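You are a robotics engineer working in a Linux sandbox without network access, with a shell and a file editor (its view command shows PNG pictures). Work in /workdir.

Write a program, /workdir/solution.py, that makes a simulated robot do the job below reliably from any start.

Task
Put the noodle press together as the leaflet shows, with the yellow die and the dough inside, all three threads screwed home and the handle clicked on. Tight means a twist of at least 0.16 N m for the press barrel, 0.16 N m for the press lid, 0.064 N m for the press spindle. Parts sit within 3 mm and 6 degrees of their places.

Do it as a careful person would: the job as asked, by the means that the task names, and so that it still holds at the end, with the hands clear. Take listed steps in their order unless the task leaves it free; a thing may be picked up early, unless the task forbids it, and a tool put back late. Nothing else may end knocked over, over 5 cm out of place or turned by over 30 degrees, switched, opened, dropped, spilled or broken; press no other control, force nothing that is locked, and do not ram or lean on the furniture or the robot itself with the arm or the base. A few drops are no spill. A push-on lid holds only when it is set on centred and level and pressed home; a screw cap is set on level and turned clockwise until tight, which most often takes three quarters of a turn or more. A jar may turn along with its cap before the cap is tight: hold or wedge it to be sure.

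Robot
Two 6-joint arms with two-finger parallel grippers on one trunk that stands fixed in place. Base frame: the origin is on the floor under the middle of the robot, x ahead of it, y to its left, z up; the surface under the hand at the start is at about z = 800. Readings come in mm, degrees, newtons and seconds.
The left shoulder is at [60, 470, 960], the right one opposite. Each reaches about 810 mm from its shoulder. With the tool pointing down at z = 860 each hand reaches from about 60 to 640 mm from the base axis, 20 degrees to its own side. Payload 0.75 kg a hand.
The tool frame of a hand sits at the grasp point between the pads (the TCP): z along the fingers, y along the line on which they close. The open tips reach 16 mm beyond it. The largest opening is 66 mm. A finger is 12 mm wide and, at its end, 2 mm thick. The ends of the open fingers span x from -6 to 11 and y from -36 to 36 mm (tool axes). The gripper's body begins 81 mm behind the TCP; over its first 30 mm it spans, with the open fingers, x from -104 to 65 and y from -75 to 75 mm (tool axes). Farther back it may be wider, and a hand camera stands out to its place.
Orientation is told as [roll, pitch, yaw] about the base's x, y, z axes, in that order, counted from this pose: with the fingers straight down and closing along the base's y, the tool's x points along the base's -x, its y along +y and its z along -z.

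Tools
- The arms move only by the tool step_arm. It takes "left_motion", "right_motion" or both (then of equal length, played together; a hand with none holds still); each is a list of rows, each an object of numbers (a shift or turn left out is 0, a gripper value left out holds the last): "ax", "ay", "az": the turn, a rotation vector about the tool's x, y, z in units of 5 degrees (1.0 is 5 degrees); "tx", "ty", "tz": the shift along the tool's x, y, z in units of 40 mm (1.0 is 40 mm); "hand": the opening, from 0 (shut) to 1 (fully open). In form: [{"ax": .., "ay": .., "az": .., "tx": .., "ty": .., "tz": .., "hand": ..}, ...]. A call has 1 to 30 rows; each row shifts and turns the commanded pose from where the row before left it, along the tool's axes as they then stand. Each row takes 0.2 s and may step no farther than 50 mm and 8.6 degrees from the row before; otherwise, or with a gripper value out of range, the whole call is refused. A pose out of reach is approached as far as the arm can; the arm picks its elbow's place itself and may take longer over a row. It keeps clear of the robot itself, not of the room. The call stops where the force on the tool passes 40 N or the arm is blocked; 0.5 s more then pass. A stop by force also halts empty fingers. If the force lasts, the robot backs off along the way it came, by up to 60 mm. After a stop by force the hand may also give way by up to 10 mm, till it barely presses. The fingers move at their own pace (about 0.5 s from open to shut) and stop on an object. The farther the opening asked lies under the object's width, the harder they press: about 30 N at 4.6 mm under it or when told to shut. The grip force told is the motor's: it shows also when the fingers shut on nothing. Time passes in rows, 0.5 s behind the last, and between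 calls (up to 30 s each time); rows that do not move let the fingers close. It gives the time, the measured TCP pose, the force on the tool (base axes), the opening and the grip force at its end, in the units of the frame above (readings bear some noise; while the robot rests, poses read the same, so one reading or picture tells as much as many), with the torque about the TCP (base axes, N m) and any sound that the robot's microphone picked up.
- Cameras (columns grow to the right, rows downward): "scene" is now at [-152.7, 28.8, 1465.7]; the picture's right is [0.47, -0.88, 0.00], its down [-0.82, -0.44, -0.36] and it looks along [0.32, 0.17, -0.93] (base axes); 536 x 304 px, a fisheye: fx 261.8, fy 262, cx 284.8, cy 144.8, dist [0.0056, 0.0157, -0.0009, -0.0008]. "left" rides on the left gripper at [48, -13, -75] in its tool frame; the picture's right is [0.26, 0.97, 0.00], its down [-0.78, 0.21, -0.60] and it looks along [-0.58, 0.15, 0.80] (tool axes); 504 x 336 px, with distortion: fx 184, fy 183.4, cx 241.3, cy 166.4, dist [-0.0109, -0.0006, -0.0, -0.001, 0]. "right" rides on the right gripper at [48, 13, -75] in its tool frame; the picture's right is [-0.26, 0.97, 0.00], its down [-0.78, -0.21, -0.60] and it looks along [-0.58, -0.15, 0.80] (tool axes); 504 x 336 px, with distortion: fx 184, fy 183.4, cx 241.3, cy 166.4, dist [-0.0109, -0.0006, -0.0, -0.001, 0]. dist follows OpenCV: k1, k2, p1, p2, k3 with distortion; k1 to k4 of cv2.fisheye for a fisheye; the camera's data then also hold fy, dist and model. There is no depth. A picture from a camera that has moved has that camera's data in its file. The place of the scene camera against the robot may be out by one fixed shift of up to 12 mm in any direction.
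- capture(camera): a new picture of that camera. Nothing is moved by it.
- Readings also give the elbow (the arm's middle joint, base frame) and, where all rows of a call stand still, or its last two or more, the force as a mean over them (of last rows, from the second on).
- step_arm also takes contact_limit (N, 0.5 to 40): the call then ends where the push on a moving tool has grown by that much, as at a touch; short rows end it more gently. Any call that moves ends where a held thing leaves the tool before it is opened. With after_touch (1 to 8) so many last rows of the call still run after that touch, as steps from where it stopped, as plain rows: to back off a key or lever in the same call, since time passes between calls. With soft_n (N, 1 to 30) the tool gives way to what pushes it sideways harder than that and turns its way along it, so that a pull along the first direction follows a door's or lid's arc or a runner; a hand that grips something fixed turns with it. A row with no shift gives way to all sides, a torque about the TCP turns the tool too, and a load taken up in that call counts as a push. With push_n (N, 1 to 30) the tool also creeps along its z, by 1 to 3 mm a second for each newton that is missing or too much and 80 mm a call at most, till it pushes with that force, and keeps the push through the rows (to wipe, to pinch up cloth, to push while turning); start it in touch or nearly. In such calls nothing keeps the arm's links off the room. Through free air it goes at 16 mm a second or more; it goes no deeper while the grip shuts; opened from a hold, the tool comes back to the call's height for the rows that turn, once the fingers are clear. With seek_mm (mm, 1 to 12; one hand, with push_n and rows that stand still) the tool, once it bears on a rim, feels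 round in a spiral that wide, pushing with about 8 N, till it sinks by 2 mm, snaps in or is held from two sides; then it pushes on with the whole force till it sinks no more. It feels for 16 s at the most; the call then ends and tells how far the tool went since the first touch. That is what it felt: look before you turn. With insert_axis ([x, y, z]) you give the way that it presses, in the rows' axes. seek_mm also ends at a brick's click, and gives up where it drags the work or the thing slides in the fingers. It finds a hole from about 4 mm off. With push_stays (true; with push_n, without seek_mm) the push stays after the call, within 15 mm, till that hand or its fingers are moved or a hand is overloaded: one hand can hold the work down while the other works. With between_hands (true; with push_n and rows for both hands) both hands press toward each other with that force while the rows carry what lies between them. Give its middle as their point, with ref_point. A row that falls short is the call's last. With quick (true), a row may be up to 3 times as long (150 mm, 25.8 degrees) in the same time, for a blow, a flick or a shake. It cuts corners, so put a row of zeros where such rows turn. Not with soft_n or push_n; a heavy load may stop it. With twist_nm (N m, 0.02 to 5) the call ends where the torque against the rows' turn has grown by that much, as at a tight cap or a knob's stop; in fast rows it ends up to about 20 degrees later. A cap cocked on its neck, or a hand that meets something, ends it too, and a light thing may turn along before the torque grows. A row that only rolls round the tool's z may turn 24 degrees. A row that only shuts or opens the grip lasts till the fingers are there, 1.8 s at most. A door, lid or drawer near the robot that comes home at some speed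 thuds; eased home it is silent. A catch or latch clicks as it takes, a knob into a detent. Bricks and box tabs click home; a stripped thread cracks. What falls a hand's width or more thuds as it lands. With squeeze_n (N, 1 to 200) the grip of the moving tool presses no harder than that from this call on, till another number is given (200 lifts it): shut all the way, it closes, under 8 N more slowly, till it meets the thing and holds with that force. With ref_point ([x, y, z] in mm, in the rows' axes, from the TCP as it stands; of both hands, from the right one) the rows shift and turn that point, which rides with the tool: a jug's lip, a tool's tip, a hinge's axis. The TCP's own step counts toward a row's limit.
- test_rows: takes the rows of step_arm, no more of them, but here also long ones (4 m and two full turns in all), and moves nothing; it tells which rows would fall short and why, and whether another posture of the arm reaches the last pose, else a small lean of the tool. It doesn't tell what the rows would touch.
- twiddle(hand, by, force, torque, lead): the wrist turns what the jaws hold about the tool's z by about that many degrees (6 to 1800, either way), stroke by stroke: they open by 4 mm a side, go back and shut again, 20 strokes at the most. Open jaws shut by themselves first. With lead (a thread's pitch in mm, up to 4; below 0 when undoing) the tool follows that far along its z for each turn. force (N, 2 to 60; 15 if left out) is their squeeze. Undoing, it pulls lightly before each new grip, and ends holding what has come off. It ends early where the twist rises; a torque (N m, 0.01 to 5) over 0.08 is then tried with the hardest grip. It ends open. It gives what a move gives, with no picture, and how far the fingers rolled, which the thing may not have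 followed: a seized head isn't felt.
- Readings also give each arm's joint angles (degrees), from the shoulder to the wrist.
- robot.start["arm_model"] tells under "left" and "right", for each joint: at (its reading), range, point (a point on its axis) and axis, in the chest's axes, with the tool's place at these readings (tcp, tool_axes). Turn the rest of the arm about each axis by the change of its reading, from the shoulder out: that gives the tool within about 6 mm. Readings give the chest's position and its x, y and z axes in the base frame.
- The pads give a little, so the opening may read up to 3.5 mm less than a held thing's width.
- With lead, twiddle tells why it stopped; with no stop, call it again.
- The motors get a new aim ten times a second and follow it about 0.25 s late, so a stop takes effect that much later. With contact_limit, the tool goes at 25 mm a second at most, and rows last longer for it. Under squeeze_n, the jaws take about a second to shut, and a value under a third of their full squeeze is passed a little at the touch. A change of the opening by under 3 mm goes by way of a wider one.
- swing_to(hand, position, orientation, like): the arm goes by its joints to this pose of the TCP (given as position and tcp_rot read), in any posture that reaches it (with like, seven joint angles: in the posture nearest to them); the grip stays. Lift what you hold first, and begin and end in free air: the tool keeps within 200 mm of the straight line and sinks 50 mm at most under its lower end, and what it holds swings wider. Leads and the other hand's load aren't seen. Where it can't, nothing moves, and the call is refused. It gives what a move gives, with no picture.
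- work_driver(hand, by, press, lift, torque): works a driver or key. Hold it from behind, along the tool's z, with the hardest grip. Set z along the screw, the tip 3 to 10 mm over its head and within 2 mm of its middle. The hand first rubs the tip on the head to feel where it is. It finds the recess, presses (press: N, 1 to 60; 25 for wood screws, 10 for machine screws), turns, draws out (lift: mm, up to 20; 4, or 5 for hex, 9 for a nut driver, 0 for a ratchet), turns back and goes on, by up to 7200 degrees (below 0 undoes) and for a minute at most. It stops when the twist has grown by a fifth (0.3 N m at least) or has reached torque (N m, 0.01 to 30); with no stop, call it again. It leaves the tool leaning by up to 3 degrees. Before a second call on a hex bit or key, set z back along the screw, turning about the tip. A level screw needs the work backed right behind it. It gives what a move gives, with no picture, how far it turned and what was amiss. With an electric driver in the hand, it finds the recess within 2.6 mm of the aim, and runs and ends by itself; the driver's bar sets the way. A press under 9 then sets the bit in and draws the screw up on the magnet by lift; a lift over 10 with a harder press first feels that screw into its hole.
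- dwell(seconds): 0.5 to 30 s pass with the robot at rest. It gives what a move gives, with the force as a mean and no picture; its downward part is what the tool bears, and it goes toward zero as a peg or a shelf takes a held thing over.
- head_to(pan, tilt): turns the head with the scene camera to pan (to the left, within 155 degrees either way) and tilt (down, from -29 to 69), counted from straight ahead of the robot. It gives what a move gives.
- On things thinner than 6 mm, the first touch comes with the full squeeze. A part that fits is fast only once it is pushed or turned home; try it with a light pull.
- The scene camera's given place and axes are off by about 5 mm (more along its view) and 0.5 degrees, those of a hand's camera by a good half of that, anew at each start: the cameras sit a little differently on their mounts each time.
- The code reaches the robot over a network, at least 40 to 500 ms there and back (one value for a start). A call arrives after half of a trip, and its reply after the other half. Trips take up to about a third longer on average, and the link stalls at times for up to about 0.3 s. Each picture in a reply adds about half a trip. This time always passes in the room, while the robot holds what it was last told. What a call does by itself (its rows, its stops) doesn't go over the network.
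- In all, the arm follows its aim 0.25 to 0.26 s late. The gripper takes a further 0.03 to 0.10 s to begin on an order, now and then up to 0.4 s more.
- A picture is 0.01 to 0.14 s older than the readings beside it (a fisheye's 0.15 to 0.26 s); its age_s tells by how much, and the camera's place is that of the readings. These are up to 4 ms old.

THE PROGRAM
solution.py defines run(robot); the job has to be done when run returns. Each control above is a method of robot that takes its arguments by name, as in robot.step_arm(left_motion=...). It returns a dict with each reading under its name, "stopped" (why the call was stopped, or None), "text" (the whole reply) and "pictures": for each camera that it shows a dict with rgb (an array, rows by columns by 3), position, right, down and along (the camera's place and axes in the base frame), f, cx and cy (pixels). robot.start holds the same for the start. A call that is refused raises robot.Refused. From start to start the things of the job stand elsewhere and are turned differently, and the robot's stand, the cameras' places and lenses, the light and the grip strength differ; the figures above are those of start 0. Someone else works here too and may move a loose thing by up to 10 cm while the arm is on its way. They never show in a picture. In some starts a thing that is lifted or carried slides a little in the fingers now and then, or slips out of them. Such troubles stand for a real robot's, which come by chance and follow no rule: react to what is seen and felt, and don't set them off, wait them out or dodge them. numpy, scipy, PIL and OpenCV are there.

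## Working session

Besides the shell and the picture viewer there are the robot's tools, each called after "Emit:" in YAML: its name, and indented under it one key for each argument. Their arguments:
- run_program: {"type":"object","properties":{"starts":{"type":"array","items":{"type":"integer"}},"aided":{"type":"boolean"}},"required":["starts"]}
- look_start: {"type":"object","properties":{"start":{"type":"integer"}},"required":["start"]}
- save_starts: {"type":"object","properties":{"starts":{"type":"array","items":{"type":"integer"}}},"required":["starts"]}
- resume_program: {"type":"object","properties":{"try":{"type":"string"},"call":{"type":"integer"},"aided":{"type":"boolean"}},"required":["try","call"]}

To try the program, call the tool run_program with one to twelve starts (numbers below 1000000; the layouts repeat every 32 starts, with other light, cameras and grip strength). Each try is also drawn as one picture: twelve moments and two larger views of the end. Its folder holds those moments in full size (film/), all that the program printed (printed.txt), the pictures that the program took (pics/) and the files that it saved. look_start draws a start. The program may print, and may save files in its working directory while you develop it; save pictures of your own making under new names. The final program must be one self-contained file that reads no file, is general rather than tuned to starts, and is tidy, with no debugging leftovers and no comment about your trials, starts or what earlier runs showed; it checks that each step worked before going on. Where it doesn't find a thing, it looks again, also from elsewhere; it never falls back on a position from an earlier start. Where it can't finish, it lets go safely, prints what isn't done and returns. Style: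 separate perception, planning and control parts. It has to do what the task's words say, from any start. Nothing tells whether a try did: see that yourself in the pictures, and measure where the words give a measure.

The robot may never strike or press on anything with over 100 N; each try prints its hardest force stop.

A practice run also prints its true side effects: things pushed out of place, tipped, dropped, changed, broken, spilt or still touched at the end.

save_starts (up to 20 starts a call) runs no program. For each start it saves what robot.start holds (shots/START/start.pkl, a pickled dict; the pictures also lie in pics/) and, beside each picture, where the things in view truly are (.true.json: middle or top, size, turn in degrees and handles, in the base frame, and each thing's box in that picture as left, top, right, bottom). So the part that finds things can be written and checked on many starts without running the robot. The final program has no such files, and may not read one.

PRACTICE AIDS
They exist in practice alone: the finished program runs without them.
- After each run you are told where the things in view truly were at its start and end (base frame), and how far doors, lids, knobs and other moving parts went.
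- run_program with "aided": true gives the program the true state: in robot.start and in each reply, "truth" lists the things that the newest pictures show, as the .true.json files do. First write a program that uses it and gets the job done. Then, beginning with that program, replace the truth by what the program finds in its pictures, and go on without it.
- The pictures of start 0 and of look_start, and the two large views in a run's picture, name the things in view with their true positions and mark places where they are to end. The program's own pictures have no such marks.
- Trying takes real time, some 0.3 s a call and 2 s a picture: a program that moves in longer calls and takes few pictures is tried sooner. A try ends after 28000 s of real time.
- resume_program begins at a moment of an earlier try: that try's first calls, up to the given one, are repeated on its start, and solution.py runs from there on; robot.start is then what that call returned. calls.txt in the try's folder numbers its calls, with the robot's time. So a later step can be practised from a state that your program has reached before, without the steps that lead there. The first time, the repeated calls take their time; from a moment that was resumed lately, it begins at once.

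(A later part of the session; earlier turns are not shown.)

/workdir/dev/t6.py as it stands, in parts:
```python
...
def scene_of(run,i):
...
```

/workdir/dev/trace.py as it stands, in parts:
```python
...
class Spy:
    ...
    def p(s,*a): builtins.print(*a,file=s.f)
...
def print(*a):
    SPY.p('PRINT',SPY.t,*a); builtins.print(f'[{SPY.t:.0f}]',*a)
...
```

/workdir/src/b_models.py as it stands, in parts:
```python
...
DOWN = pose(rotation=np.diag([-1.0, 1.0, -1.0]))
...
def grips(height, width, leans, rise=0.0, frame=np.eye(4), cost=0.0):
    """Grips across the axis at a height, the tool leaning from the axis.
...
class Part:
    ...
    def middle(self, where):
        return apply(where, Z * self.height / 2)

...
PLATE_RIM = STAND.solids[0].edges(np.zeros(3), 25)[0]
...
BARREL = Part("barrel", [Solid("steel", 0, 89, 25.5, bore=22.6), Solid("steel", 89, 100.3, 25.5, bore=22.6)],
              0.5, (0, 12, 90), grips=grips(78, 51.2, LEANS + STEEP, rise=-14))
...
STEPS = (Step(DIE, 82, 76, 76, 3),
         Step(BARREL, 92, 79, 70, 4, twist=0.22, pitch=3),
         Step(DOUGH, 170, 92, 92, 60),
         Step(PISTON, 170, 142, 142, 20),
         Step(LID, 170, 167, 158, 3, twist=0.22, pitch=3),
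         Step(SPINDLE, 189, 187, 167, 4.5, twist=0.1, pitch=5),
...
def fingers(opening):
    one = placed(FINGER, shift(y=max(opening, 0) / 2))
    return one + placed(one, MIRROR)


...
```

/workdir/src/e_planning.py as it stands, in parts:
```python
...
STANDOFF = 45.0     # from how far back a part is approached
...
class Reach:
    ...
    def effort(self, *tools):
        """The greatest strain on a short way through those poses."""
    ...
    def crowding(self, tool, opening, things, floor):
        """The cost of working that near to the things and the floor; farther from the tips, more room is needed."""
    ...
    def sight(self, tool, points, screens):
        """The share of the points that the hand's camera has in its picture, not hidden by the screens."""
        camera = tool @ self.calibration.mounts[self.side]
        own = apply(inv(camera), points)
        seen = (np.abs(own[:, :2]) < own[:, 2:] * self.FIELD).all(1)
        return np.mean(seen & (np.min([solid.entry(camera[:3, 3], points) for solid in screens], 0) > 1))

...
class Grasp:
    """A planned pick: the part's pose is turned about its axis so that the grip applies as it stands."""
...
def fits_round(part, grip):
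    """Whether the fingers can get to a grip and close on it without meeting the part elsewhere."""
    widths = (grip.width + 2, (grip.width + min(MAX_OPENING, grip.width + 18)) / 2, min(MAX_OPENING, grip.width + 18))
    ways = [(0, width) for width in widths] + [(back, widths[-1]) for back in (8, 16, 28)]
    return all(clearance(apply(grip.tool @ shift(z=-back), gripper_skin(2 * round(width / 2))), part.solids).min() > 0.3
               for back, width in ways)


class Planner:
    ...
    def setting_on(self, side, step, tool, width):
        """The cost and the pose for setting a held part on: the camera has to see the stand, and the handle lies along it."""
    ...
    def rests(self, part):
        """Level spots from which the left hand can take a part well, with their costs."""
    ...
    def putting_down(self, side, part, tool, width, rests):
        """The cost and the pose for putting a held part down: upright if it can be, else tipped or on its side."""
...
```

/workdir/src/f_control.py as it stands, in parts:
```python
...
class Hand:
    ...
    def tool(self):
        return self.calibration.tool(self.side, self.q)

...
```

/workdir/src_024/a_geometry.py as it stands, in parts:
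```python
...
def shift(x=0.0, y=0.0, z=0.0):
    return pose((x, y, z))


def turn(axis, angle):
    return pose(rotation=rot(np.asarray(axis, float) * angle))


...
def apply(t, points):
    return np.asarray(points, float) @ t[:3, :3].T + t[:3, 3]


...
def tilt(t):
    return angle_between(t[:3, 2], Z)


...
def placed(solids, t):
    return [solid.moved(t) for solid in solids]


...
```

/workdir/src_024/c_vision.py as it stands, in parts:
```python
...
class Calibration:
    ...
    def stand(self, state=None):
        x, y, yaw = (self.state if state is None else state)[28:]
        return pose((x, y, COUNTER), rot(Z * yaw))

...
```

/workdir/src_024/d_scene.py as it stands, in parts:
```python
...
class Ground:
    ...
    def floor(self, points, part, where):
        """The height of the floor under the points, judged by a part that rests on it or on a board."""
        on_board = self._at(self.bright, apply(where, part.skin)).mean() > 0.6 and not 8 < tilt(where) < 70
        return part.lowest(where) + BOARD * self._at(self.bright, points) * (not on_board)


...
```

```bash
cd /workdir; sed -n 330,482p src/c_vision.py; cat dev/t6.py; cat dev/l; cat dev/sh.py | head -40
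```

```text
    while costs and len(chosen) < count:
        best = min(costs, key=costs.get)
        chosen.insert(0, best)
        costs = {view: cost + 2 * ramp(angle_between(view.eye - middle, best.eye - middle), 30, 0)
                 for view, cost in costs.items() if view is not best}
    return chosen


def thread_on_top(views, barrel, screens=()):
    """Above zero if the barrel's upper end shows the rings of the thread and its lower end the lengthwise knurl."""
    angles = np.arange(40) * np.pi / 20
    ring = np.column_stack([np.cos(angles), np.sin(angles)]) * BARREL.solids[0].radius
    vote = 0.0
    for view, (sign, heights) in product(views, ((1, range(87, 97)), (-1, range(4, 14)))):
        points = apply(barrel, [(x, y, z) for x, y in ring for z in heights])
        outward = unit(np.repeat(ring, len(heights), 0)) @ barrel[:3, :2].T
        seen = view.shows(points, screens) & ((outward * unit(view.eye - points)).sum(1) > 0.5)
        if seen.sum() > 20:
            uv = view.project(points[seen])
            along = unit(view.project(points[seen] + 0.1 * barrel[:3, 2]) - uv)
            vote += sign * (sample(view.grain, uv) * doubled(along)).sum(1).mean()
    return vote


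def fit_mount(shots, nominal):
    """How the camera sits on its mount, from (picture, opening) pairs: the step and its information."""
    prior = np.diag(1 / np.square(Calibration.ARM_SPREAD[8:]))
    views = [(View(picture, nominal), opening) for picture, opening in shots]
    points = np.vstack([np.linspace(a, b, count) for a, b, count in FINGER_EDGES])
    tangents = np.vstack([np.tile(unit(np.subtract(b, a)), (count, 1)) for a, b, count in FINGER_EDGES])
    step = np.zeros(6)
    for sigma in (6, 6, 5, 4, 4, 3, 3, 2, 2, 1.5, 1, 1, 0.8):
        information, pull = np.zeros((6, 6)), np.zeros(6)
        for view, opening in views:
            for side in ([1, 1, 1], [1, -1, 1]):
                edge = (points + Y * opening / 2) * side
                moved = []
                for change in np.vstack([0.01 * np.eye(6), np.zeros(6)]):
                    view.camera = nudge(nominal, step + change)
                    moved.append(view.project(edge))
                uv = moved.pop()
                normals = unit((view.project(edge + 0.1 * tangents * side) - uv)[:, ::-1] * [1, -1])
                error, faith = find_edges(view, uv, normals, sigma)
                jacobian = ((np.array(moved) - uv) * normals).sum(2).T / 0.01
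                weight = (faith / (1.5 * sigma)) ** 2
                information += jacobian.T @ (jacobian * weight[:, None])
                pull += jacobian.T @ (weight * error)
        step = step + np.linalg.solve(information + prior, pull - prior @ step)
    return step, information


def search_stand(view, solids, guess, reach):
    """Slides the stand's outline over the picture's red patches, up to reach pixels from the guess."""
    red = blur(ramp(view.lab[..., 1], 12, 22), 1.5)
    steps = np.arange(-reach, reach + 1, 2)
    slides = np.stack(np.meshgrid(steps, steps), -1).reshape(-1, 2)
    middle = apply(guess, 70 * Z)
    colours = np.array([solid.colour == "red" for solid in solids] + [False], float)
    best = (-1.0, guess)
    for twist in (0, -4, 4):
        for nearer in (0, -0.06, 0.06):
            trial = pose((view.eye - middle) * nearer) @ guess @ turn(Z, twist)
            line = outline(view, solids, trial, pixels=6)
            sign = colours[line.inside] - colours[line.outside]
            if np.count_nonzero(sign) < 10:
                continue
            uv, normals = line.uv[sign != 0, None] + slides, line.normals[sign != 0, None]
            votes = ((sample(red, uv - 2 * normals) - sample(red, uv + 2 * normals)) * sign[sign != 0, None]).mean(0)
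            if votes.max() > best[0]:
                towards = view.rays(view.project(middle) + slides[votes.argmax()])
                about_eye = pose(view.eye, swing(middle - view.eye, towards)) @ pose(-view.eye)
                best = (votes.max(), about_eye @ trial)
    return best[1]


class Calibration:
    """Learns where the hands and their cameras truly are, and where the stand is, from views of the stand.

    It is an iterated Kalman filter. Per arm it holds six joint offsets, the give of the shoulder and
    the elbow, and the camera's seat on its mount; for the stand it holds x, y and the turn.
    """
    ARM_MEAN = [0] * 6 + [0.1, 0.33] + [0] * 6
    ARM_SPREAD = [1.5, 1.5, 1.5, 3, 3, 3, 0.08, 0.2, 1.8, 1.8, 4, 0.3, 0.3, 0.3]
    SLOTS = {"left": slice(0, 14), "right": slice(14, 28)}
    NOISE = np.diag(np.square([0.4, 0.4, 0.4, 0.25, 0.25, 0.2]))
    SOCKET = shift(z=80)

    def __init__(self, arms, mounts):
        self.arms, self.mounts = arms, mounts
        self.state = np.array(self.ARM_MEAN * 2 + [0] * 3, float)
        self.covariance = np.diag(np.square(self.ARM_SPREAD * 2 + [1] * 3))

    def errors(self, side, q, state=None):
        own = (self.state if state is None else state)[self.SLOTS[side]]
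        return own[:6] + np.concatenate([[0], own[6:8] * self.arms[side].loads(q), [0, 0, 0]])

    def tool(self, side, q, state=None):
        return self.arms[side].forward(q + self.errors(side, q, state))

    def mount(self, side, state=None):
        return nudge(self.mounts[side], (self.state if state is None else state)[self.SLOTS[side]][8:])

    def camera(self, side, q, state=None):
        return self.tool(side, q, state) @ self.mount(side, state)

    def joints(self, side, tool):
        """The readings at which the tool is truly at that pose, or None."""
        true = self.arms[side].inverse(tool)
        return None if true is None else true - self.errors(side, true - self.errors(side, true))

    def stand(self, state=None):
        x, y, yaw = (self.state if state is None else state)[28:]
        return pose((x, y, COUNTER), rot(Z * yaw))

    def set_mount(self, side, step, information):
        slots = np.arange(len(self.state))[self.SLOTS[side]][8:]
        self.state[slots] = step
        self.covariance[slots, :] = self.covariance[:, slots] = 0
        self.covariance[np.ix_(slots, slots)] = (np.linalg.inv(information + np.diag(1 / np.square(self.ARM_SPREAD[8:])))
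                                                 + np.diag(np.square([0.3, 0.3, 0.5, 0, 0, 0])))

    def set_stand(self, where, spread, turned):
        self.state[28:] = [where[0, 3], where[1, 3], heading(where[:3, 0])]
        self.covariance[28:, :] = self.covariance[:, 28:] = 0
        self.loosen_stand(spread, turned)

    def loosen_arm(self, side, share):
        slots = np.arange(len(self.state))[self.SLOTS[side]][:8]
        self.covariance[slots, slots] += np.square(share * np.array(self.ARM_SPREAD[:8]))

    def loosen_stand(self, spread, turned):
        self.covariance[28:, 28:] += np.diag(np.square([spread, spread, turned]))

    def observe(self, side, q, seen, information):
        """Takes in the stand's pose as seen from a hand's camera; False if it does not agree with the rest."""
        def miss(state):
            return offset(seen @ self.SOCKET, inv(self.camera(side, q, state)) @ self.stand(state) @ self.SOCKET)

        lever = np.eye(6)
        lever[0, 4], lever[1, 3] = np.radians(self.SOCKET[2, 3]), -np.radians(self.SOCKET[2, 3])
        noise = self.NOISE + lever @ np.linalg.inv(information + 1e-4 * np.eye(6)) @ lever.T
        state = self.state
        for _ in range(3):
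            residual = miss(state)
            jacobian = np.array([miss(state + 0.01 * step) - residual for step in np.eye(len(state))]).T / 0.01
            innovation = -residual + jacobian @ (state - self.state)
            expected = np.linalg.inv(jacobian @ self.covariance @ jacobian.T + noise)
            gain = self.covariance @ jacobian.T @ expected
            state = self.state + gain @ innovation
        if innovation @ expected @ innovation > 40:
            return False
        self.state, self.covariance = state, self.covariance - gain @ jacobian @ self.covariance
        return True
from sh import *
def scene_of(run,i):
    d=sorted(glob.glob(f'/workdir/runs/{run}*'))[0]; S=shots(run); C=pickle.load(open(d+'/cal.pkl','rb'))
    arms={h:Arm(h,C['start']) for h in('left','right')}; cal=Calibration(arms,C['mounts']); cal.state=C['state']; s=S[i]
    cal.set_stand(s['stand'],1,1); sc=Scene(cal); P={**PART,'leaflet':LEAFLET,'holder':HOLDER}
    sc.places={P[n]:w for n,w in s['places'].items()}; sc.fitted={P[n]:w for n,w in s['fitted'].items()}; sc.fast=[P[n] for n in s['fast']]
    g=sc.ground=Ground.__new__(Ground); g.__dict__.update(C['ground']); g.edge=max(g.edge,192); g.bright[g.XS<g.edge+8]=0; g.rooms=g.CELL*cv2.distanceTransform(np.pad(1-g.bright,1),cv2.DIST_L2,5)[1:-1,1:-1]
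    if not hasattr(g,'plains'):
        k=next(i for i,s in enumerate(S) if 'die' in s.get('places',{}))
        vs=[View(s['pic'],cal.camera(s['cam'],s['q']),placed(fingers(s['opening']),cal.tool(s['cam'],s['q']))) for s in S[:k] if 'q' in s]
        sc.ground=Ground(vs,placed(STAND.solids,S[k]['stand'])+placed(LEAFLET.solids,S[k]['places']['leaflet']),S[k]['stand'])
    return sc,Planner(sc,{h:Reach(h,cal) for h in arms}),S
def G(g): return 'none' if g is None else f"{g.side} w{g.grip.width} lean{tilt(g.grip.tool@DOWN):.0f} tool-tilt{tilt(g.tool@DOWN):.0f} hd{heading(g.tool[:3,2]):.0f}"
if __name__=='__main__':
    for r in('023_start12','023_start14','023_start17'):
        sc,pl,S=scene_of(r,21)
        for h in(STAND,BARREL):
            t=time.process_time(); p=pl.dragging(h); print(r,sc.stand[:2,3],pl.site_cost(sc.stand[:3,3]),p and (G(p[0]),p[1],pl.site_cost(sc.stand[:3,3]+p[1])),time.process_time()-t)
    sc,pl,S=scene_of('023_start13',84); t=time.process_time(); c,g=pl.relay(HANDLE); print(c,G(g),time.process_time()-t)
    c,w=pl.putting_down(g.side,HANDLE,g.grip.tool,24,pl.rests(HANDLE)); print(c,w[:3,3],tilt(w),heading(w[:3,0])); sc.places[HANDLE]=w; c,g=pl.direct(STEPS[-1]); print(c,G(g))
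#!/bin/bash
# l RUN [width]: log without approach legs, routes and press positions
/workdir/dev/lg.sh $1 400 | grep -v 'contact: 6} .* o [0-9.]* [0-9.]* $\|^.\{0,5\}route [0-9]' | sed 's/ at\[.*//' | cut -c1-${2:-190}
"""sh.py RUN i j k ... [raw] [z=half_mm]: shots with their fits -> dev/m.png"""
from lib import *
def unp(d):
    s=Solid.__new__(Solid); s.__dict__.update(d); return s
def shots(run): return pickle.load(open(sorted(glob.glob(f'/workdir/runs/{run}*'))[0]+'/shots.pkl','rb'))
def vw(s):
    if 'camera' not in s: return View(s['pic'],told_pose(s['pic']))
    return View(s['pic'],s['camera'],placed(fingers(s['opening']),s['tool']))
if __name__=='__main__':
    S=shots(sys.argv[1]); ims=[]; idx=[int(a) for a in sys.argv[2:] if a.lstrip('-').isdigit()]
    zoom=[float(a[2:]) for a in sys.argv if a.startswith('z=')]
    for i in idx:
        s=S[i]; v=vw(s); sc=1.25 if len(idx)>1 else 2.4
        M=np.array([[sc,0,sc/2-.5],[0,sc,sc/2-.5]]); size=(int(v.size[0]*sc),int(v.size[1]*sc))
        if zoom and s['fits']:
            n,sol,w=s['fits'][-1 if 'first' not in sys.argv else 0]; sol=[unp(d) for d in sol]
            c=apply(v.camera@w,np.mean([x.ball[0] for x in sol],0)); uv=v.project(c); k=200/(zoom[0]*v.focal[0]/norm(c-v.eye))
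            M=np.array([[k,0,200-k*uv[0]],[0,k,200-k*uv[1]]]); size=(400,400)
        im=cv2.warpAffine((255*(v.rgb/255.)**.7).astype(np.uint8),M,size,flags=cv2.INTER_CUBIC)
        if 'raw' not in sys.argv:
            for n,sol,w in s['fits']:
                l=outline(v,[unp(d) for d in sol],v.camera@w)
                for u,t in l.uv@M[:,:2].T+M[:,2]: cv2.circle(im,(int(u*16),int(t*16)),10,(0,255,255) if n=='press' else (0,255,0),-1,cv2.LINE_AA,4)
        cv2.putText(im,str(i),(4,16),0,.55,(255,255,0),1); ims.append(im)
    tile(ims,3 if zoom else 2 if len(ims)>1 else 1)
```

```bash
cd /workdir; ls runs 2>/dev/null | tail -20; ls; dev/l 025_start14 190 | sed -n '/carry_out barrel/,$p' | head -70
```

```text
021_start30
021_start4
021_start5
022_start13
022_start3
022_start6
023_start12
023_start13
023_start14
023_start17
024_start12
024_start13
024_start14
024_start17
024_start3
024_start6
025_start0
025_start12
025_start14
025_start9
dev
pics
runs
shots
solution.py
src
src_024
start0
> carry_out barrel t=190.3 cpu=46
@32 examine barrel r60 s0.87 [516.7 -349.8 848.9] t0 T[515 -351 850] t0 y129 z0 cpu1.4
direct 2.84 right w51.2 lean45 tool-tilt45 hd112 cpu1.2
@33 refine pick n1 s0.65 sh1.00 d[1.6 0.8 -3.9 1.1 -4.1 0] 
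refine pick n3 s0.77 sh1.00 d[-6.4 -2.4 -0.8 -1.2 3.7 -0.2] 
approach True [2 0.3 -0.9 -0.1 -0.4 -0.4] 
@34 refit_held barrel s0.78 sh1.00 d[-4.1 1.9 2.2 1.8 4.6 -0] [514.1 -343.3 893.1] t5 T[514 -351 897] t0 y129 z47 
> set_on barrel t=222 cpu=51
@35 refit_held barrel s0.58 sh1.00 d[-1.8 1.3 -0.2 0.9 1.3 0.2] [414.3 111.2 960.9] t2 T[413 105 966] t5 y103 z113 cpu0.7
find_large stand s0.05 [401.4 6.5 808] y9 cpu0.8
find_press s0.45 sh0.33 d[5.9 -5.9 1.6 1.4 0.6 0.4]
PRINT 228.2 barrel: the press is not where it was
> recover 
> carry_out barrel t=232.8 cpu=53
> set_on barrel t=232.8 cpu=53
@36 refit_held barrel s0.56 sh1.00 d[-1.5 0.4 -0.1 0.3 0.9 -0] [413.8 110.2 957.6] t1 T[411 105 963] t6 y88 z109 cpu0.6
find_large stand s0.16 [388.4 -33 803.3] y-86 cpu1
find_press s0.64 sh0.12 d[2.2 3.6 -18.5 -9.8 6.8 3.5]
observe REJECTED 
observe REJECTED 
sight rel[-7.4 -13.4 123.8] t11.6 cpu2.2
@37 refit_held barrel s0.57 sh1.00 d[0.2 0.3 0 0.2 -0.1 0.1] [423.6 102.2 968.9] t0 T[421 96 974] t7 y91 z120 cpu0.6
find_large stand s0.13 [429.7 -45.9 794] y-62 cpu0.8
find_press s0.36 sh0.17 d[12 8 -9 -4.9 5.5 1]
PRINT 239 barrel: the press is not where it was
> recover 
> carry_out barrel t=243.6 cpu=57
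> set_on barrel t=243.6 cpu=57
@38 refit_held barrel s0.55 sh1.00 d[-0.1 0.1 -0.1 0.1 0.1 0] [423.2 103.2 954.8] t0 T[420 98 960] t8 y91 z106 cpu0.6
find_large stand s0.11 [432.3 -44.6 796.1] y-56 cpu0.8
find_press s0.40 sh0.15 d[13.8 -0.3 6.1 4.9 0.1 -3.7]
PRINT 245.4 barrel: the press is not where it was
> recover 
> carry_out barrel t=249.9 cpu=59
> set_on barrel t=249.9 cpu=59
@39 refit_held barrel s0.56 sh1.00 d[0.3 0.2 0 0.1 -0.1 0] [423.9 104.6 960.8] t1 T[421 99 966] t7 y92 z112 cpu0.6
find_large stand s0.11 [432 -43.5 791.1] y-54 cpu0.8
find_press s0.48 sh0.14 d[13.5 5.2 1.2 -1 1.7 -1.3]
PRINT 251.7 barrel: the press is not where it was
> recover 
> carry_out barrel t=256.1 cpu=61
> set_on barrel t=256.1 cpu=61
@40 refit_held barrel s0.56 sh1.00 d[0 0.2 0 0.1 0 0] [422.7 104.8 958.4] t0 T[419 99 964] t7 y91 z109 cpu0.6
find_large stand s0.10 [432.6 -43.3 798.1] y-55 cpu0.8
find_press s0.49 sh0.16 d[11.7 6.3 0.5 -0.6 0.1 -1.1]
PRINT 258.1 barrel: the press is not where it was
> recover 
> carry_out barrel t=262.8 cpu=63
> set_on barrel t=262.8 cpu=63
@41 refit_held barrel s0.56 sh1.00 d[0.2 0.4 0.1 0.3 -0.1 0.1] [422.5 104 959.3] t0 T[419 99 965] t7 y92 z110 cpu0.6
find_large stand s0.10 [433.5 -42.1 797.3] y-46 cpu0.8
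find_press s0.42 sh0.15 d[13.6 7.4 1 -3.9 2.4 -0.3]
PRINT 264.7 barrel: the press is not where it was
> recover 
> put_down 
PRINT 269.4 clearing the hands: there is no room to put it down
> recover 
> put_down 
PRINT 270.9 clearing the hands: there is no room to put it down
> recover 
> put_down 
PRINT 272.5 clearing the hands: there is no room to put it down
> recover 
> put_down 
PRINT 274 clearing the hands: there is no room to put it down
> recover 
> put_down 
PRINT 275.5 clearing the hands: there is no room to put it down
> recover 
> put_down 
```

```bash
cd /workdir; python3 dev/sh.py 025_start14 35 36 37 38
```

```text
(no output)
```

View /workdir/dev/m.png

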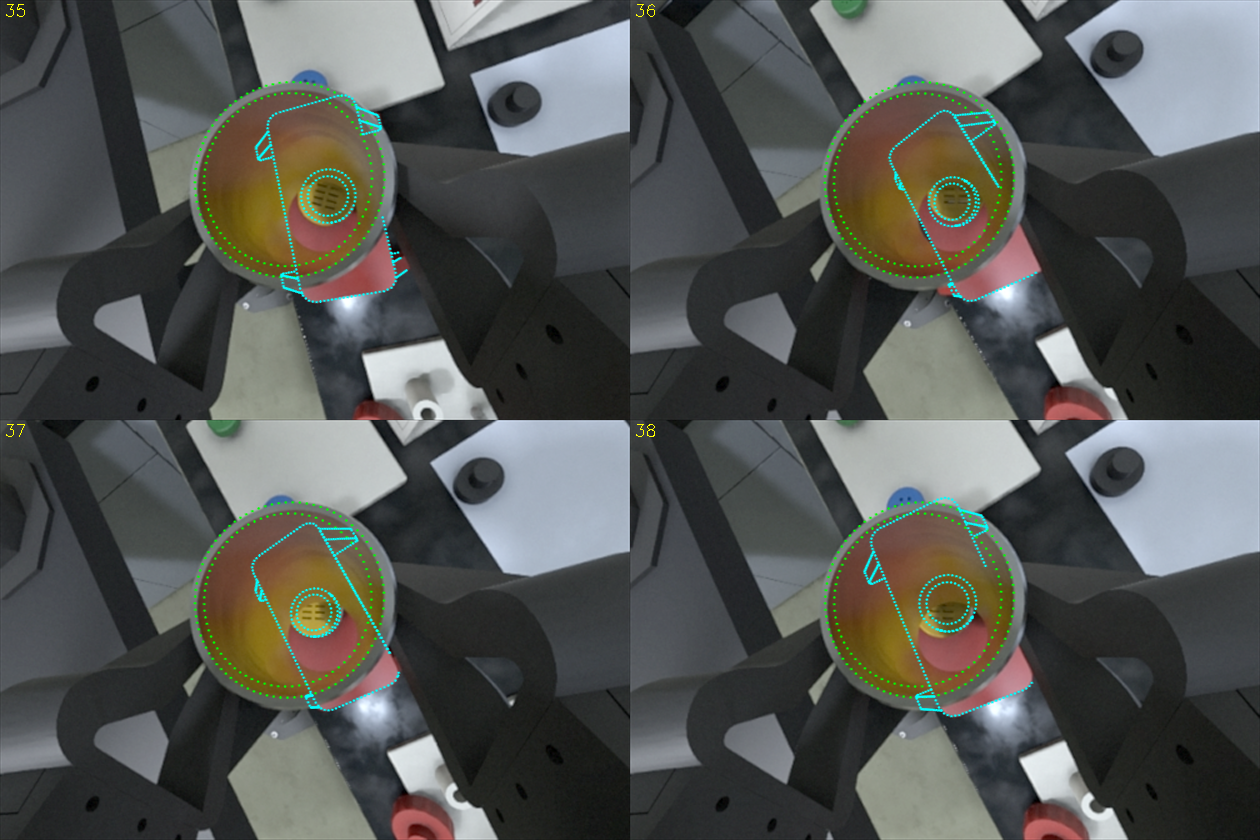

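```bash
cd /workdir; dev/l 025_start12 200 | sed -n '/screw lid/,$p' | grep -v '^probe' | head -48
```

```text
> screw lid t=610.2 cpu=140
@102 find_press s0.84 sh0.27 d[-2.8 0.7 1 -0.2 -0.9 0.4]
approach True [0.3 -0.1 -1.3 0 0.1 0.1] 
 #341 629.1 step {L: 30 twist_n: 0.22} [363 100.7 1009.4] [4.1 -1.7 -176.3] F [-1.2 -0.1 8.2] T [-0.04 0.13 0.05] o 24.8 32.5 
@103 find_press s0.81 sh0.19 d[-0.4 0 0.1 -0.1 -0.7 0.1]
find_on_press lid s0.83 sh0.92 [2.7 0.1 165] t0.4 T[370 104 981] t0 y-139 z165 
 #348 642.4 step {L: 30 twist_n: 0.22} [369 101.4 1002.4] [2.8 -1.4 -175.8] F [0.2 1.7 6.1] T [0.17 0.13 0.02] o 23.2 33.1 
@104 find_press s0.77 sh0.29 d[-0.8 1.6 0.3 -0.4 -0.1 -0.5]
find_on_press lid s0.82 sh0.90 [1.5 -0.4 163] t0.5 T[371 104 979] t0 y-18 z163 
 #354 655.4 step {L: 30 twist_n: 0.22} [364.3 100.8 1000.6] [3.4 -2 -176.5] F [7.1 -9.5 0] T [0.2 0.12 0.01] o 25.1 33 
@105 find_press s0.86 sh0.13 d[-5.1 -1.1 -2.6 -0.2 -4.8 -1.3]
find_on_press lid s0.34 sh0.82 [0.8 0 153.4] t10.3 T[369 103 977] t0 y90 z161 
 #359 667.1 step {L: 30 twist_n: 0.22} [356.2 97.7 998.9] [3.5 -2.5 -178.3] F [-0.2 -2.4 0.7] T [0.05 0.13 0.01] o 23.5 32.8 
@106 find_large stand s0.35 [360.2 104.8 803.8] y87 cpu0.7
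find_press s0.53 sh0.34 d[5.4 -6.5 2.3 2.6 -1.7 176.8]
 #364 676.6 step {L: 30 twist_n: 0.22} [359.9 98.5 997.9] [-4.4 0.7 -17.1] F [0.3 1.4 -0.5] T [-0.02 -0.12 -0.17] o 25.1 33.4 STOP12: the torque grew by the amount asked
@107 find_large stand s0.41 [354.3 104.6 800.4] y82 cpu0.7
find_press s0.56 sh0.39 d[4.4 -11.4 2.4 3 0.1 172.5]
observe REJECTED 
find_on_press lid s0.81 sh0.80 [3.8 -0.2 156] t2.3 T[358 103 974] t0 y113 z158 
@108 probe lid 0 q6 122.2 Tz -0.203 [80 112 111 -170] 
@109 probe lid 1 q6 120.3 Tz -0.267 [80 112 111 -170] 
@110 probe lid 2 q6 118.1 Tz -0.274 [80 112 111 -170] 
@111 probe lid 3 q6 113.8 Tz 0.006 [80 112 111 -170] 
@112 probe lid 4 q6 113.1 Tz -0.261 [80 112 111 -170] 
@113 probe lid 5 q6 111 Tz -0.367 [80 112 109 -170] 
@114 probe lid 6 q6 108.2 Tz -0.339 [80 112 106 -170] 
@115 probe lid 7 q6 106.1 Tz -0.365 [80 112 104 -170] 
@116 probe lid 8 q6 101.5 Tz -0.064 [80 112 102 -170] 
@117 probe lid 9 q6 100 Tz -0.198 [80 112 102 -170] 
@118 probe lid 10 q6 97.1 Tz -0.116 [80 112 102 -170] 
@119 probe lid 11 q6 94.6 Tz -0.186 [80 112 102 -170] 
@120 probe lid 12 q6 92.2 Tz -0.138 [80 112 102 -170] 
@121 probe lid 13 q6 90.2 Tz -0.213 [80 112 102 -170] 
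@122 probe lid 14 q6 87.9 Tz -0.298 [80 112 102 -170] 
@123 probe lid 15 q6 85.6 Tz -0.303 [80 112 102 -170] 
@124 probe lid 16 q6 83.1 Tz -0.292 [79 111 101 -170] 
@125 probe lid 17 q6 81.6 Tz -0.453 [79 110 101 -170] 
@126 probe lid 18 q6 80.7 Tz -0.684 [79 110 101 -170] 
@127 find_press s0.82 sh0.47 d[6.3 -7 -1.3 3 3.5 -4.3]
observe REJECTED 
find_on_press lid s0.53 sh0.90 [-1.6 2.5 152] t4.6 T[364 106 974] t0 y101 z158 
@128 find_large stand s0.55 [375.1 103.1 804.7] y77 cpu0.6
find_press s0.62 sh0.40 d[-10.2 0.2 7.5 -2.2 -2.1 -0.3]
observe REJECTED 
find_on_press lid s0.80 sh0.93 [4.1 1.1 156.3] t1 T[364 106 974] t0 y101 z158 
PRINT 709.8 lid: it does not sit right on the press
> recover 
```

```bash
cd /workdir; cat > dev/t7.py <<'E'
from t6 import *
sc,pl,S=scene_of('025_start14',34)
for step in STEPS:
    out=[]
    sc.fast=[p.part for p in STEPS[:STEPS.index(step)] if p.twist]; sc.fitted={p.part:shift(z=p.home) for p in STEPS[:STEPS.index(step)]}
    for g in step.part.grips[:13]:
        vals=[]
        for spin in (0,45,90):
            above=sc.stand@shift(z=step.hover)@turn(Z,spin)
            screens=placed(step.part.solids,above)+placed(fingers(g.width),above@g.tool)
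            vals.append(pl.reaches['left'].sight(above@g.tool,apply(sc.stand,PLATE_RIM),screens))
        out.append(f"{tilt(g.tool@DOWN)*np.sign(g.tool[0,2]+1e-9):.0f}:"+'/'.join(f"{v*100:.0f}" for v in vals))
    print(step.part.name,*out)
E
cd dev; python3 t7.py
```

```text
die 0:63/66/68 15:39/61/58 30:39/50/61 40:42/53/63 50:47/61/66 60:61/55/53 -15:66/71/68 -30:79/66/68 -45:76/61/58 75:55/45/50 90:53/45/50 -60:68/47/32 -90:16/16/24
barrel 0:37/58/74 15:32/53/47 30:18/32/32 40:13/18/24 50:8/5/16 60:0/0/11 -15:47/53/55 -30:42/18/16 -45:42/21/32 75:0/0/0 90:0/0/0 -60:58/42/39 -90:42/37/42
dough 0:53/79/84 15:37/50/55 30:24/34/34 40:26/8/3 50:0/0/0 60:0/0/0 -15:58/63/58 -30:63/39/24 -45:53/29/37 75:0/0/0 90:0/0/0 -60:68/55/58 -90:61/58/45
piston 0:47/74/79 15:37/55/63 30:45/39/45 40:26/21/18 50:8/0/0 60:0/0/0 -15:58/63/68 -30:58/42/32 -45:39/21/16 75:0/0/0 90:0/0/0 -60:68/53/58 -90:68/63/53
lid 0:32/63/74 15:24/47/45 30:24/29/47 40:29/21/21 50:13/0/0 60:0/0/0 -15:42/58/63 -30:47/29/24 -45:26/16/21 75:0/0/0 90:0/0/0 -60:53/50/53 -90:61/63/61
spindle 0:68/95/95 15:53/58/58 30:32/24/24 40:11/0/0 50:0/0/0 60:0/0/0 -15:66/68/68 -30:58/42/45 -45:32/37/26 75:0/0/0 90:0/0/0 -60:47/53/58 -90:39/53/37
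handle 0:37/63/79 15:26/37/42 30:16/18/13 40:0/0/0 50:0/0/0 60:0/0/0 -15:42/53/63 -30:26/26/42 -45:5/24/18 125:0/0/0 140:0/0/0 -135:0/0/0 90:11/18/16
```

```bash
cd /workdir; dev/l 025_start0 190 | sed -n '/carry_out barrel/,$p' | head -12; grep -ho ' o 2[3-6][0-9.]* [0-9.]*' runs/02[1-5]*/log.txt | awk '{print int($3)}' | sort -n | uniq -c | tr '\n' ';'; for r in runs/02[3-5]*; do echo -n "$r "; grep -ho ' o 2[3-6][0-9.]* [0-9.]*' $r/log.txt | awk '$3>20{s+=$3;n++}END{print s/(n+1e-9)}'; done
```

```text
> carry_out barrel t=157.6 cpu=42
@30 examine barrel r60 s0.75 [512.8 -10.1 824.4] t91 T[520 -5 826] t90 y91 z-5 cpu1.6
direct inf none 
relay inf none 
PRINT 168.4 barrel: there is no way to grasp it
> recover 
> carry_out barrel t=174.3 cpu=45
@32 examine barrel r60 s0.76 [513.1 -9.9 825.3] t91 T[520 -5 826] t90 y91 z-5 cpu1.5
direct inf none 
relay inf none 
PRINT 183.2 barrel: there is no way to grasp it
> recover 
      1 0;     30 24;     21 25;      7 26;     57 27;     32 28;     76 32;    115 33;runs/023_start12 0
runs/023_start13 24.9722
runs/023_start14 0
runs/023_start17 27.422
runs/024_start12 0
runs/024_start13 24.8812
runs/024_start14 33.0297
runs/024_start17 27.9184
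runs/024_start3 33.0735
runs/024_start6 33.135
runs/025_start0 0
runs/025_start12 32.9838
runs/025_start14 0
runs/025_start9 32.9333
```

```bash
cd /workdir; cat > dev/t7.py <<'E'
from t6 import *
sc,pl,S=scene_of('025_start0',32)
w=sc.places[BARREL]; print(BARREL.middle(w),w[:3,2],sc.stand[:2,3])
for p,x in sc.places.items(): print(p.name,p.middle(x))
things=sc.things(BARREL)
for side in('left','right'):
  for g in BARREL.grips:
    best=[]
    for spin in pl.TURNS:
        gr=Grasp(side,w@spin,g); t=gr.tool
        if t[2,2]>-0.3 or abs(t[2,1])>0.45: continue
        if not fits_round(BARREL,g): best.append('F'); continue
        e=pl.reaches[side].effort(t,t@shift(z=-STANDOFF),shift(z=20)@t)
        c=[pl.reaches[side].crowding(t@shift(z=-b),o,things,lambda p:sc.ground.floor(p,BARREL,w)) for b,o in((0,gr.opening),(20,gr.opening),(45,66))] if np.isfinite(e) else []
        best.append(f"e{e:.1f}"+''.join(f" {x:.1f}" for x in c))
    if best: print(side,f"{tilt(g.tool@DOWN)*np.sign(g.tool[0,2]+1e-9):.0f}",best,'set',f"{pl.setting_on(side,STEPS[1],g.tool,g.width)[0]:.1f}",'put',f"{pl.putting_down(side,BARREL,g.tool,g.width,pl.rests(BARREL))[0]:.1f}")
print([(round(c,1),s) for c,s in pl.rests(BARREL)])
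E
cd dev; python3 t7.py; python3 sh.py 025_start0 3 31 32 16
```

```text
[512.83 -10.13 824.38] [ 1.    0.01 -0.02] [340.2  163.18]
leaflet [520.98 519.46 931.44]
lid [224.98  17.08 824.28]
handle [ 250.97 -154.32  823.02]
barrel [512.83 -10.13 824.38]
dough [337.59 282.58 831.06]
piston [502.94 208.91 812.96]
spindle [227.39 173.69 846.42]
holder [277.5   -0.61 820.52]
left 30 ['einf', 'einf', 'einf', 'einf'] set 1.2 put 0.6
left 40 ['einf', 'einf', 'einf', 'einf'] set 1.9 put 0.6
left 50 ['einf', 'einf', 'einf', 'einf'] set 3.0 put 0.8
left 60 ['einf', 'einf', 'einf', 'einf'] set 3.4 put 0.9
left -30 ['einf', 'einf', 'einf', 'einf'] set 0.5 put 0.5
left -45 ['einf', 'einf', 'einf', 'einf'] set 0.4 put 0.7
left 75 ['einf', 'einf', 'einf', 'einf'] set inf put 2.1
left 90 ['einf', 'einf', 'einf', 'einf'] set inf put 5.5
left -60 ['einf', 'einf', 'einf', 'einf'] set 0.3 put 1.0
left -90 ['einf', 'einf', 'einf', 'einf'] set inf put 5.5
right 30 ['einf', 'einf', 'einf', 'einf'] set inf put 1.0
right 40 ['einf', 'einf', 'einf', 'einf'] set 3.4 put 1.2
right 50 ['einf', 'einf', 'einf', 'einf'] set 3.8 put 1.3
right 60 ['einf', 'einf', 'einf', 'einf'] set inf put 1.5
right -30 ['einf', 'einf', 'einf', 'einf'] set inf put 1.1
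right -45 ['einf', 'einf', 'einf', 'einf'] set 1.2 put 1.3
right 75 ['einf', 'einf', 'einf', 'einf'] set inf put 2.8
right 90 ['einf', 'einf', 'einf', 'einf'] set inf put 6.1
right -60 ['einf', 'einf', 'einf', 'einf'] set 0.6 put 1.6
right -90 ['einf', 'einf', 'einf', 'einf'] set inf put 6.0
[(np.float64(0.5), array([336., 392., 810.])), (np.float64(0.6), array([336., 440., 810.])), (np.float64(0.7), array([336., 488., 810.])), (np.float64(0.8), array([324., 584., 800.])), (np.float64(0.9), array([492., 116., 810.])), (np.float64(0.9), array([336., 632., 800.])), (np.float64(1.0), array([360.,  -4., 810.])), (np.float64(1.0), array([336., 680., 800.])), (np.float64(1.1), array([288., 620., 800.])), (np.float64(1.1), array([336., 728., 800.])), (np.float64(1.2), array([288., 668., 800.])), (np.float64(1.3), array([288., 716., 800.])), (np.float64(1.8), array([372., 596., 800.]))]
```

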